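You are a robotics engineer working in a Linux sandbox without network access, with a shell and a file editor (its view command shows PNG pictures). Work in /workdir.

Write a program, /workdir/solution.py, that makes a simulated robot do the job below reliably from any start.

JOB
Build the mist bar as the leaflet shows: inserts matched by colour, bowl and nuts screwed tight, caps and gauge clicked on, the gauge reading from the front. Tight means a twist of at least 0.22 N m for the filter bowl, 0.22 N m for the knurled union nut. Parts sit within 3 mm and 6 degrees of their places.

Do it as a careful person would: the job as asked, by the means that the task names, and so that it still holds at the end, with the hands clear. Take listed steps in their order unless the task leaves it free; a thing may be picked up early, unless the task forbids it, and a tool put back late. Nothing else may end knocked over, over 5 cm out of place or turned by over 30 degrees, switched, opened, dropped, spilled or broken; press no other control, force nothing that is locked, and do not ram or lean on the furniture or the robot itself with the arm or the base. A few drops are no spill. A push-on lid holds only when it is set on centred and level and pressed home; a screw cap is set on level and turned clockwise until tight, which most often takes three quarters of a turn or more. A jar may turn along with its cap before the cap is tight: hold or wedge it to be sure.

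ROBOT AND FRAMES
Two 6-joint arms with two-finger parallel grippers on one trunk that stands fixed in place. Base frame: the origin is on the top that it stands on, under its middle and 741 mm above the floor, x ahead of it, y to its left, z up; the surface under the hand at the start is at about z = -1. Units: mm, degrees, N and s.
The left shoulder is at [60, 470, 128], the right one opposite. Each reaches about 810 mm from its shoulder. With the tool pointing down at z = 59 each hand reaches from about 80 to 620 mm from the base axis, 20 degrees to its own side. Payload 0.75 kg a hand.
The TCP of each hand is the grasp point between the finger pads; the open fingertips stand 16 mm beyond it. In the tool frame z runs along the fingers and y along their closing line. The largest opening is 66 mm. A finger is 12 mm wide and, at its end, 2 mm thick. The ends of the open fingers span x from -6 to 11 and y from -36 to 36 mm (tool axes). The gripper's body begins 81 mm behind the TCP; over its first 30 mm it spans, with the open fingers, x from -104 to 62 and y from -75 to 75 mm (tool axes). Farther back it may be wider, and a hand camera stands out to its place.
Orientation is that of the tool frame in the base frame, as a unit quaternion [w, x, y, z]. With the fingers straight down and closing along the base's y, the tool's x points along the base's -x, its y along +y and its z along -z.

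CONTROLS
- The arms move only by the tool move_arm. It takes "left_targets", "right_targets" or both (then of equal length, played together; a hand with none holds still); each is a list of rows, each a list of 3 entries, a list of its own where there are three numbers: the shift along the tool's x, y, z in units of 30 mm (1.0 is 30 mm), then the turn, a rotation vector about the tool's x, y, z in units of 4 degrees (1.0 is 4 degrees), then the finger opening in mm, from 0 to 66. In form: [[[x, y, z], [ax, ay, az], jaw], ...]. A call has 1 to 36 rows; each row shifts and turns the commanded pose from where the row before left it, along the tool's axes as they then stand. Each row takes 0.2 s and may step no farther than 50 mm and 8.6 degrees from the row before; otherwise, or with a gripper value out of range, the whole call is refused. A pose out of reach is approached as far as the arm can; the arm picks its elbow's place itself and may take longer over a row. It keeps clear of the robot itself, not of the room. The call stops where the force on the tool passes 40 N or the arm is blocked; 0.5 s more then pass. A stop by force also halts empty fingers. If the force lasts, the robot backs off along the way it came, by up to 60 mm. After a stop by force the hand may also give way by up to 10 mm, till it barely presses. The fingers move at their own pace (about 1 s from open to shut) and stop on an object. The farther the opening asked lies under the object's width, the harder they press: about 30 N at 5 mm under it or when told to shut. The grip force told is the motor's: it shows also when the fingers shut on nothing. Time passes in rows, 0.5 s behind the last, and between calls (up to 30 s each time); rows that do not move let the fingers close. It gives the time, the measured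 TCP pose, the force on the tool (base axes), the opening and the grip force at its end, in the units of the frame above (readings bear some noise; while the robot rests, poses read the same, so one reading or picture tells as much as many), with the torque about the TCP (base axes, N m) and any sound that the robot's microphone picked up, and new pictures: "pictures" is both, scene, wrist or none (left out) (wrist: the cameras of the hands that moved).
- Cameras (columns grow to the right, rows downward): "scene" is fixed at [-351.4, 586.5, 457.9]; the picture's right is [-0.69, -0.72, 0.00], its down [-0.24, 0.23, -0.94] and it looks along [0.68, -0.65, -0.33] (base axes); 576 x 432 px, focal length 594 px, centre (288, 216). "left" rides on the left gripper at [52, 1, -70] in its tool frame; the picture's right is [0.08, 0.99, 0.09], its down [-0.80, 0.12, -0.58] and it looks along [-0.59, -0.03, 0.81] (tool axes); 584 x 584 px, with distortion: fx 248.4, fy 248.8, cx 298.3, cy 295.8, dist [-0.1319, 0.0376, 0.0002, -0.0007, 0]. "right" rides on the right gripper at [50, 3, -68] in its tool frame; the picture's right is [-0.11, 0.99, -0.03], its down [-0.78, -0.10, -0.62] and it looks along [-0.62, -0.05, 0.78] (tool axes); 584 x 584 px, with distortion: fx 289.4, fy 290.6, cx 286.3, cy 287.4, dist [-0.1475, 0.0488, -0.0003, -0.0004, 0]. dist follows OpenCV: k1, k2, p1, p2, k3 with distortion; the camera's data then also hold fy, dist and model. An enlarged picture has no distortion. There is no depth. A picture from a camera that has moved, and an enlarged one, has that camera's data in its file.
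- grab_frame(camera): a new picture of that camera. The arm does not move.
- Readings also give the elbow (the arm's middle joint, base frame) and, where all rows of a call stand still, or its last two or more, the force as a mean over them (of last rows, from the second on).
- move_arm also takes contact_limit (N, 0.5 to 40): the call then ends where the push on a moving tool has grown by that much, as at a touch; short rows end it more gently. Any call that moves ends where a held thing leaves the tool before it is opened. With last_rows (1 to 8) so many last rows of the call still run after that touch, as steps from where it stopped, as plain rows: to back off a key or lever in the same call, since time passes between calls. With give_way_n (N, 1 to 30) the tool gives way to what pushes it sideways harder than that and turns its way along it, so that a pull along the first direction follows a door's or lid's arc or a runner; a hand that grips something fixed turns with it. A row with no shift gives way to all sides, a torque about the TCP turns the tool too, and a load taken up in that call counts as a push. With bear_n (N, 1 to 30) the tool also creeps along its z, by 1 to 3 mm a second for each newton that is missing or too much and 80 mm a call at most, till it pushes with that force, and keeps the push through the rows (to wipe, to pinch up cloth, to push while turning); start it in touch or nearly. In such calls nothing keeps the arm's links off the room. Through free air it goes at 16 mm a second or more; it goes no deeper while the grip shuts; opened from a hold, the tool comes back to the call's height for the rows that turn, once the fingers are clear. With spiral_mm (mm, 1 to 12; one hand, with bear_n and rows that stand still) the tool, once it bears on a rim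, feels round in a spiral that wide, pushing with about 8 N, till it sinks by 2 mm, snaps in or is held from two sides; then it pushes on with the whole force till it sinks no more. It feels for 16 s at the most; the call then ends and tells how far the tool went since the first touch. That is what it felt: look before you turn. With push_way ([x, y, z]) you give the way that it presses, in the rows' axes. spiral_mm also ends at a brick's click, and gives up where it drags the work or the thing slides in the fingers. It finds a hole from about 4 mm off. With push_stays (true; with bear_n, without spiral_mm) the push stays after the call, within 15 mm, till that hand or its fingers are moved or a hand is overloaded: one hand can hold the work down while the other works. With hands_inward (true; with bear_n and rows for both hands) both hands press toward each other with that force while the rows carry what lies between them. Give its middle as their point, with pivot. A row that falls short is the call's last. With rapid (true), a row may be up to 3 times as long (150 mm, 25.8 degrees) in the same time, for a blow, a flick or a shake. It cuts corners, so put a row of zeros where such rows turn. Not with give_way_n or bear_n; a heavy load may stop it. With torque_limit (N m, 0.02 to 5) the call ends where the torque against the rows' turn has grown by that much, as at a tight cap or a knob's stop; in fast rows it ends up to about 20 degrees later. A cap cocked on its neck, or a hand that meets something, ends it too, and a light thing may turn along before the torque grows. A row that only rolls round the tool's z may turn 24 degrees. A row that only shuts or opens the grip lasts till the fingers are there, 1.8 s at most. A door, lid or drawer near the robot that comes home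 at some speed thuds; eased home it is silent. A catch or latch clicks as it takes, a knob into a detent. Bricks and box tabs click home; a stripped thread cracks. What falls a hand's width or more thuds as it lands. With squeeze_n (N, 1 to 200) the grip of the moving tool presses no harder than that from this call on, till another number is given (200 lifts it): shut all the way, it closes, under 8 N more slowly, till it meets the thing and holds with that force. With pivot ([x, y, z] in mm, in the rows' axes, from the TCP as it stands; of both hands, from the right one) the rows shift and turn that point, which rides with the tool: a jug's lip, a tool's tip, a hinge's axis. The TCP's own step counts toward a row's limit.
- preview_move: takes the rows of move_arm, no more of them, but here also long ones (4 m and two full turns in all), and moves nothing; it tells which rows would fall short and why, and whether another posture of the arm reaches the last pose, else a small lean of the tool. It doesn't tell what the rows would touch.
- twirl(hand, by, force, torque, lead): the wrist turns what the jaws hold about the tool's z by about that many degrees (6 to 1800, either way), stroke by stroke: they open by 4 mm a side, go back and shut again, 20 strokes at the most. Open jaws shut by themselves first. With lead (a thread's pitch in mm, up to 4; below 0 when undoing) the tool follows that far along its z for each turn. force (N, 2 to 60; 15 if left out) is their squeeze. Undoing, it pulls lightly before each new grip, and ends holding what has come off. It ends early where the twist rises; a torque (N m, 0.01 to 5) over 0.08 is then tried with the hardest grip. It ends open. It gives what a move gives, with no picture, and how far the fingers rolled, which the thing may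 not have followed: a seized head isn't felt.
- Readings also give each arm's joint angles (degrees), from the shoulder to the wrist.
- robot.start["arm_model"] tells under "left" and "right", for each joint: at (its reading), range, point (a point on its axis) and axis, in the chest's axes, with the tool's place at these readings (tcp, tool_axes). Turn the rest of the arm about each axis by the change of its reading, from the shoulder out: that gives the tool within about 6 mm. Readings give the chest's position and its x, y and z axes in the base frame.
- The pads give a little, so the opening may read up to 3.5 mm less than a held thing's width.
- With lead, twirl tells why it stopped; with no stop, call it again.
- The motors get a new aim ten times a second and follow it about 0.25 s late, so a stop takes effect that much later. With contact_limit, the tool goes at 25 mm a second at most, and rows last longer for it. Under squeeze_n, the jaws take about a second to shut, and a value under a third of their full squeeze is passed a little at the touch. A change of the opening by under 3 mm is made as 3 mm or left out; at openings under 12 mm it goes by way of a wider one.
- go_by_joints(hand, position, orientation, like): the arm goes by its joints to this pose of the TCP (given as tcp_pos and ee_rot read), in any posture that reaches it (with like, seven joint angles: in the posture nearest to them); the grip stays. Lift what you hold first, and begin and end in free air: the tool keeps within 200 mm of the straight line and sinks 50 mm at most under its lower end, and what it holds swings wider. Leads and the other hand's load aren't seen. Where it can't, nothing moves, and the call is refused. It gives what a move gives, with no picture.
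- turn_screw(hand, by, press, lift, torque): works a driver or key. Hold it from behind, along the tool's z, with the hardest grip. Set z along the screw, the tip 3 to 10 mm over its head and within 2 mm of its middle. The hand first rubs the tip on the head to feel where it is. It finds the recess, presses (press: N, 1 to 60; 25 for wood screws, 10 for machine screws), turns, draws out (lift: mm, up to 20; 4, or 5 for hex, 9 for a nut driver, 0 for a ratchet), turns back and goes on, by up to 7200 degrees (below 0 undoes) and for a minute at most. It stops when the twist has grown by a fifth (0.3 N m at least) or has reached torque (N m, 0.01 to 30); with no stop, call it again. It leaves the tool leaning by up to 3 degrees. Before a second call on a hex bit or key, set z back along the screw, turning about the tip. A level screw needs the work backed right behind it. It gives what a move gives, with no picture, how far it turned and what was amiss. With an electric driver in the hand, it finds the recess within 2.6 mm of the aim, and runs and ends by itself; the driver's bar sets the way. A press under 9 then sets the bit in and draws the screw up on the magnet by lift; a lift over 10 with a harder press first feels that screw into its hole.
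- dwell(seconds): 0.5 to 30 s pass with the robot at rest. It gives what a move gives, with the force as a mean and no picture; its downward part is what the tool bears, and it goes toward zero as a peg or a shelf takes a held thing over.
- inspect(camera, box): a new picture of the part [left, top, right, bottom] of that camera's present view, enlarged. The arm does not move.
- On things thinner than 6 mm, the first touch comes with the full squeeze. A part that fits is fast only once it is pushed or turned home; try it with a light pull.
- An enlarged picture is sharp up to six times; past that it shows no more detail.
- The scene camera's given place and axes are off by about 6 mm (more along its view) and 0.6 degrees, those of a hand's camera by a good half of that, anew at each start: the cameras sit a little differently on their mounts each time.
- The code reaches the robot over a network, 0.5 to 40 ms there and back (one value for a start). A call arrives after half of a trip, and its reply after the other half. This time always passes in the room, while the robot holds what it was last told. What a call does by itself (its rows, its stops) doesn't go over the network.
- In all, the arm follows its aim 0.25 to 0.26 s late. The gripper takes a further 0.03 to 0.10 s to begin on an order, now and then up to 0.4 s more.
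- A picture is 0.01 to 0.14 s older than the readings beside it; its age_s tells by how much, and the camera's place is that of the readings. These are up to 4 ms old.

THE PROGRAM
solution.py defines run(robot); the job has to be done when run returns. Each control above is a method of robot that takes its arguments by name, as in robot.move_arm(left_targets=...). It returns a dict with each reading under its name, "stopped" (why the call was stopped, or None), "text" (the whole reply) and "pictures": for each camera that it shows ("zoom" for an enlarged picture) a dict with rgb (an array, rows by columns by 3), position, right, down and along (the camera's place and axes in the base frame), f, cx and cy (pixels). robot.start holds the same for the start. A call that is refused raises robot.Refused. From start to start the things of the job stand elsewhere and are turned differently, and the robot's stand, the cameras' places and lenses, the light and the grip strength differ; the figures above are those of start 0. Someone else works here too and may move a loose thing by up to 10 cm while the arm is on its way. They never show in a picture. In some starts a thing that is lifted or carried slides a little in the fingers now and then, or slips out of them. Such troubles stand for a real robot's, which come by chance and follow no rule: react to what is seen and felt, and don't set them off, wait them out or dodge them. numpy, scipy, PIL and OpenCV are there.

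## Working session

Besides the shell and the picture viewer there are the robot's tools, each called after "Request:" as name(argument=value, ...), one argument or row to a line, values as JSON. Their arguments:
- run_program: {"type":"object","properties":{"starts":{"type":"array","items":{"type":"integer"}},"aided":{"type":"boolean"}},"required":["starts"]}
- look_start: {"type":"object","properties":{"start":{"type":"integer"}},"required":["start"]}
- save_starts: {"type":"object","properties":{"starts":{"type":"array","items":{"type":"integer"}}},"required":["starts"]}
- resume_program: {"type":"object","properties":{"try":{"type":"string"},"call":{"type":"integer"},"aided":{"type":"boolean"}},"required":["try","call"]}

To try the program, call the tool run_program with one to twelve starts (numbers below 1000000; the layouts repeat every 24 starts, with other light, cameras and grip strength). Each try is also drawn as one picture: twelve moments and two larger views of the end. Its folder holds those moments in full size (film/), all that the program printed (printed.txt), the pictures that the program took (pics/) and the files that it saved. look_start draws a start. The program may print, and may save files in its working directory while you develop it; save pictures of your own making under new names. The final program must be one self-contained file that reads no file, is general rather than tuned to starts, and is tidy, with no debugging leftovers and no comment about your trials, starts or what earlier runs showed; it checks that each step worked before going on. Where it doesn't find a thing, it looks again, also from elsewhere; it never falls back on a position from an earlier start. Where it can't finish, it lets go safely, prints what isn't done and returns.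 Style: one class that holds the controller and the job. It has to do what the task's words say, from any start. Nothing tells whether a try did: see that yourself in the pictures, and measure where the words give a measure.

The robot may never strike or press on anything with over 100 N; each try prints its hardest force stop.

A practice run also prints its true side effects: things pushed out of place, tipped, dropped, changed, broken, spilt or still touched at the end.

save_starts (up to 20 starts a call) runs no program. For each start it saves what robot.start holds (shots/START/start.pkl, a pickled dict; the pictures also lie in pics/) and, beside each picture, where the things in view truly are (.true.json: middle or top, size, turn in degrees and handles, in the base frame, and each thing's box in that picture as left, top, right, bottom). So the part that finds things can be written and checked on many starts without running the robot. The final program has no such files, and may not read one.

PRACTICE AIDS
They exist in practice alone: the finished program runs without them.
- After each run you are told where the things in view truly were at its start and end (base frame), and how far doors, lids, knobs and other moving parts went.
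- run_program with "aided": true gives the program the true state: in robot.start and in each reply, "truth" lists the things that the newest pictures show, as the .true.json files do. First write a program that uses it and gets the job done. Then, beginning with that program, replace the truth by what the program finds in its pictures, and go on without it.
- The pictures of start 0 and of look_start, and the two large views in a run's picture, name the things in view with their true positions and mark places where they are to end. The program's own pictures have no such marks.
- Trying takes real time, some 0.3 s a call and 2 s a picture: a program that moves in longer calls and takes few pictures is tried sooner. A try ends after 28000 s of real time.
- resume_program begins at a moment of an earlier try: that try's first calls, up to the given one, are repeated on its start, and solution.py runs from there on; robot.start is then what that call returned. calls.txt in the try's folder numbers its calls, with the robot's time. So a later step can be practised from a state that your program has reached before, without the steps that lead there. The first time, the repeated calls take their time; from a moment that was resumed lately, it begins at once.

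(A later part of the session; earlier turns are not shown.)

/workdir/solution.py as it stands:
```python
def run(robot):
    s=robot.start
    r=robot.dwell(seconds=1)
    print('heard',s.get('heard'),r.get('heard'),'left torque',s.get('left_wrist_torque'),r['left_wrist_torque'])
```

Request:
resume_program(
  try="080_start153",
  call=1118,
)

```text
start 153: the program ran to its end; ended at 1426 s after 1 calls; force stops 0; side effects: none; picture: runs/081_start153/film.png
truly, at the start (base frame, mm): filter seal middle [147.0, 302.0, 20.0], turned 91.0 degrees; filter screen middle [355.0, 233.0, 26.0], turned -75.0 degrees; flow insert middle [205.0, -365.0, 20.0], turned 113.0 degrees; riser tube middle [169.0, -201.0, 32.0], turned -129.0 degrees; flow insert middle [215.0, -242.0, 20.0], turned -125.0 degrees; riser tube middle [346.0, 99.0, 32.0], turned 113.0 degrees; flow insert middle [222.0, -328.0, 20.0], turned -165.0 degrees; riser tube middle [112.0, -320.0, 32.0], turned -49.0 degrees; filter bowl middle [240.0, 301.0, 30.0], turned 88.0 degrees; pressure gauge middle [262.0, 217.0, 25.0], turned -156.0 degrees; knurled union nut middle [316.0, -249.0, 16.0], turned -16.0 degrees; mist cap middle [265.0, -251.0, 17.0], turned -51.0 degrees; knurled union nut middle [310.0, -300.0, 16.0], turned -59.0 degrees; mist cap middle [270.0, -309.0, 17.0], turned 145.0 degrees; knurled union nut middle [311.0, -382.0, 16.0], turned 130.0 degrees; mist cap middle [266.0, -370.0, 17.0], turned 47.0 degrees
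truly, at the end (base frame, mm): filter seal middle [230.0, 100.0, 51.0], turned 125.0 degrees; filter screen middle [230.0, 99.0, 78.0], turned -99.0 degrees; riser tube middle [238.0, -97.0, 99.0], turned -124.0 degrees; riser tube middle [235.0, -34.0, 99.0], turned 89.0 degrees; riser tube middle [241.0, -160.0, 99.0], turned -38.0 degrees; filter bowl middle [229.0, 99.0, 86.0], turned 179.0 degrees; pressure gauge middle [233.0, 30.0, 68.0], turned -87.0 degrees; knurled union nut middle [235.0, -33.0, 62.0], turned -8.0 degrees; mist cap middle [235.0, -34.0, 135.0], turned -33.0 degrees; knurled union nut middle [238.0, -97.0, 62.0], turned -81.0 degrees; mist cap middle [238.0, -97.0, 135.0], turned 123.0 degrees; knurled union nut middle [241.0, -160.0, 62.0], turned 144.0 degrees; mist cap middle [241.0, -160.0, 135.0], turned 84.0 degrees; filter parts board middle [200.0, 276.0, 11.0], turned -72.0 degrees; outlet parts board middle [296.0, -310.0, 6.0], turned -95.0 degrees; leaflet middle [586.0, 107.0, 119.0], turned -87.0 degrees
heard None None left torque [-0.15, -0.15, -0.02] [-0.17, -0.12, -0.02]
```

Request:
resume_program(
  try="080_start152",
  call=1320,
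)

```text
start 152: the program ran to its end; ended at 1699 s after 1 calls; force stops 0; side effects: none; picture: runs/082_start152/film.png
truly, at the start (base frame, mm): filter seal middle [299.0, 279.0, 22.0], turned -73.0 degrees; filter screen middle [22.0, 155.0, 28.0], turned -39.0 degrees; flow insert middle [171.0, -364.0, 22.0], turned 145.0 degrees; riser tube middle [384.0, 32.0, 33.0], turned -137.0 degrees; flow insert middle [135.0, -251.0, 22.0], turned -126.0 degrees; riser tube middle [100.0, -89.0, 33.0], turned 147.0 degrees; flow insert middle [162.0, -304.0, 22.0], turned 117.0 degrees; riser tube middle [394.0, -327.0, 33.0], turned -133.0 degrees; filter bowl middle [440.0, 415.0, 22.0], turned 109.0 degrees; pressure gauge middle [388.0, 201.0, 35.0], turned 74.0 degrees; knurled union nut middle [281.0, -233.0, 17.0], turned 166.0 degrees; mist cap middle [199.0, -237.0, 18.0], turned -116.0 degrees; knurled union nut middle [267.0, -290.0, 17.0], turned -74.0 degrees; mist cap middle [225.0, -294.0, 18.0], turned -27.0 degrees; knurled union nut middle [280.0, -349.0, 17.0], turned -82.0 degrees; mist cap middle [218.0, -360.0, 18.0], turned -26.0 degrees
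truly, at the end (base frame, mm): filter seal middle [235.0, 170.0, 52.0], turned -92.0 degrees; riser tube middle [225.0, 38.0, 100.0], turned -155.0 degrees; riser tube middle [220.0, -25.0, 100.0], turned 131.0 degrees; riser tube middle [215.0, -88.0, 100.0], turned -88.0 degrees; filter bowl middle [235.0, 170.0, 87.0], turned 6.0 degrees; pressure gauge middle [229.0, 101.0, 70.0], turned -94.0 degrees; knurled union nut middle [225.0, 38.0, 63.0], turned -12.0 degrees; mist cap middle [215.0, -88.0, 137.0], turned -106.0 degrees; knurled union nut middle [215.0, -88.0, 63.0], turned -89.0 degrees; mist cap middle [225.0, 38.0, 137.0], turned 144.0 degrees; knurled union nut middle [220.0, -25.0, 63.0], turned -90.0 degrees; mist cap middle [220.0, -25.0, 137.0], turned -35.0 degrees; filter parts board middle [345.0, 241.0, 12.0], turned -86.0 degrees; leaflet middle [563.0, -58.0, 133.0], turned -91.0 degrees; outlet parts board middle [247.0, -290.0, 8.0], turned -81.0 degrees
heard None None left torque [-0.26, -0.1, -0.01] [-0.22, -0.11, 0.0]
```

Request:
resume_program(
  try="080_start157",
  call=412,
)

```text
start 157: the program ran to its end; ended at 641 s after 1 calls; force stops 0; side effects: mb bowl is still touched; picture: runs/083_start157/film.png
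truly, at the start (base frame, mm): filter seal middle [296.0, 354.0, 16.0], turned -20.0 degrees; filter screen middle [163.0, 111.0, 4.0], turned -96.0 degrees; flow insert middle [81.0, -279.0, 16.0], turned 92.0 degrees; riser tube middle [362.0, -220.0, 28.0], turned 95.0 degrees; flow insert middle [116.0, -160.0, 16.0], turned 159.0 degrees; riser tube middle [417.0, -174.0, 28.0], turned -123.0 degrees; flow insert middle [99.0, -220.0, 16.0], turned 0.0 degrees; riser tube middle [104.0, -305.0, 11.0], turned 159.0 degrees; filter bowl middle [384.0, 463.0, 16.0], turned 75.0 degrees; pressure gauge middle [334.0, 240.0, 30.0], turned -97.0 degrees; knurled union nut middle [233.0, -206.0, 12.0], turned -31.0 degrees; mist cap middle [171.0, -163.0, 13.0], turned -81.0 degrees; knurled union nut middle [217.0, -265.0, 12.0], turned -45.0 degrees; mist cap middle [145.0, -234.0, 13.0], turned 15.0 degrees; knurled union nut middle [205.0, -316.0, 12.0], turned -29.0 degrees; mist cap middle [157.0, -290.0, 13.0], turned 93.0 degrees
truly, at the end (base frame, mm): filter seal middle [262.0, 159.0, 47.0], turned -50.0 degrees; filter screen middle [262.0, 160.0, 74.0], turned 83.0 degrees; flow insert middle [81.0, -279.0, 16.0], turned 92.0 degrees; riser tube middle [362.0, -220.0, 28.0], turned 95.0 degrees; flow insert middle [116.0, -160.0, 16.0], turned 159.0 degrees; riser tube middle [417.0, -174.0, 28.0], turned -123.0 degrees; flow insert middle [99.0, -220.0, 16.0], turned 0.0 degrees; riser tube middle [104.0, -305.0, 11.0], turned 159.0 degrees; filter bowl middle [263.0, 160.0, 83.0], turned 125.0 degrees; pressure gauge middle [335.0, 240.0, 30.0], turned -97.0 degrees; knurled union nut middle [233.0, -206.0, 12.0], turned -31.0 degrees; mist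 cap middle [171.0, -163.0, 13.0], turned -81.0 degrees; knurled union nut middle [217.0, -265.0, 12.0], turned -45.0 degrees; mist cap middle [145.0, -234.0, 13.0], turned 15.0 degrees; knurled union nut middle [205.0, -316.0, 12.0], turned -29.0 degrees; mist cap middle [157.0, -290.0, 13.0], turned 93.0 degrees
heard None None left torque [-0.03, -0.12, 1.16] [-0.09, -0.1, 1.07]
```

```bash
cd /workdir && cp state/mist_074.py solution.py && for r in runs/074_* runs/077_* runs/080_*; do cmp -s solution.py $r/solution.py && echo same || echo "DIFFERENT $r"; done | sort | uniq -c; python3 -c "import solution; print(solution.run)"; grep -c "^class " solution.py; grep -l Setback runs/07[47]_*/printed.txt runs/080_*/printed.txt | wc -l; grep -H Setback runs/07[47]_*/printed.txt runs/080_*/printed.txt | sed 's/runs.0.._start//; s/.printed.txt:Setback//'
```

```text
     24 same
<function run at 0x7f36d8c2c5e0>
1
13
136: the gauge isn't felt between the fingers
137: the bowl isn't where it was seen
140: the bowl can't be made out between the fingers
140: the cap isn't where it was seen
142: the bowl isn't where it was seen
142: the insert slipped out of the fingers
143: the bowl isn't where it was seen
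147: the gauge slipped out of the fingers
148: the cap isn't felt between the fingers
149: the cap isn't where it was seen
153: the gauge slipped out of the fingers
154: the bowl isn't where it was seen
154: the cap sits askew
155: the insert doesn't sit between the fingers as planned
155: the riser doesn't go home
155: the riser doesn't go home
155: the nut isn't where it was seen
156: the right hand is held up on its way
157: the screen doesn't sit between the fingers as planned
157: the screen slipped out of the fingers
157: the cap isn't where it was seen
```

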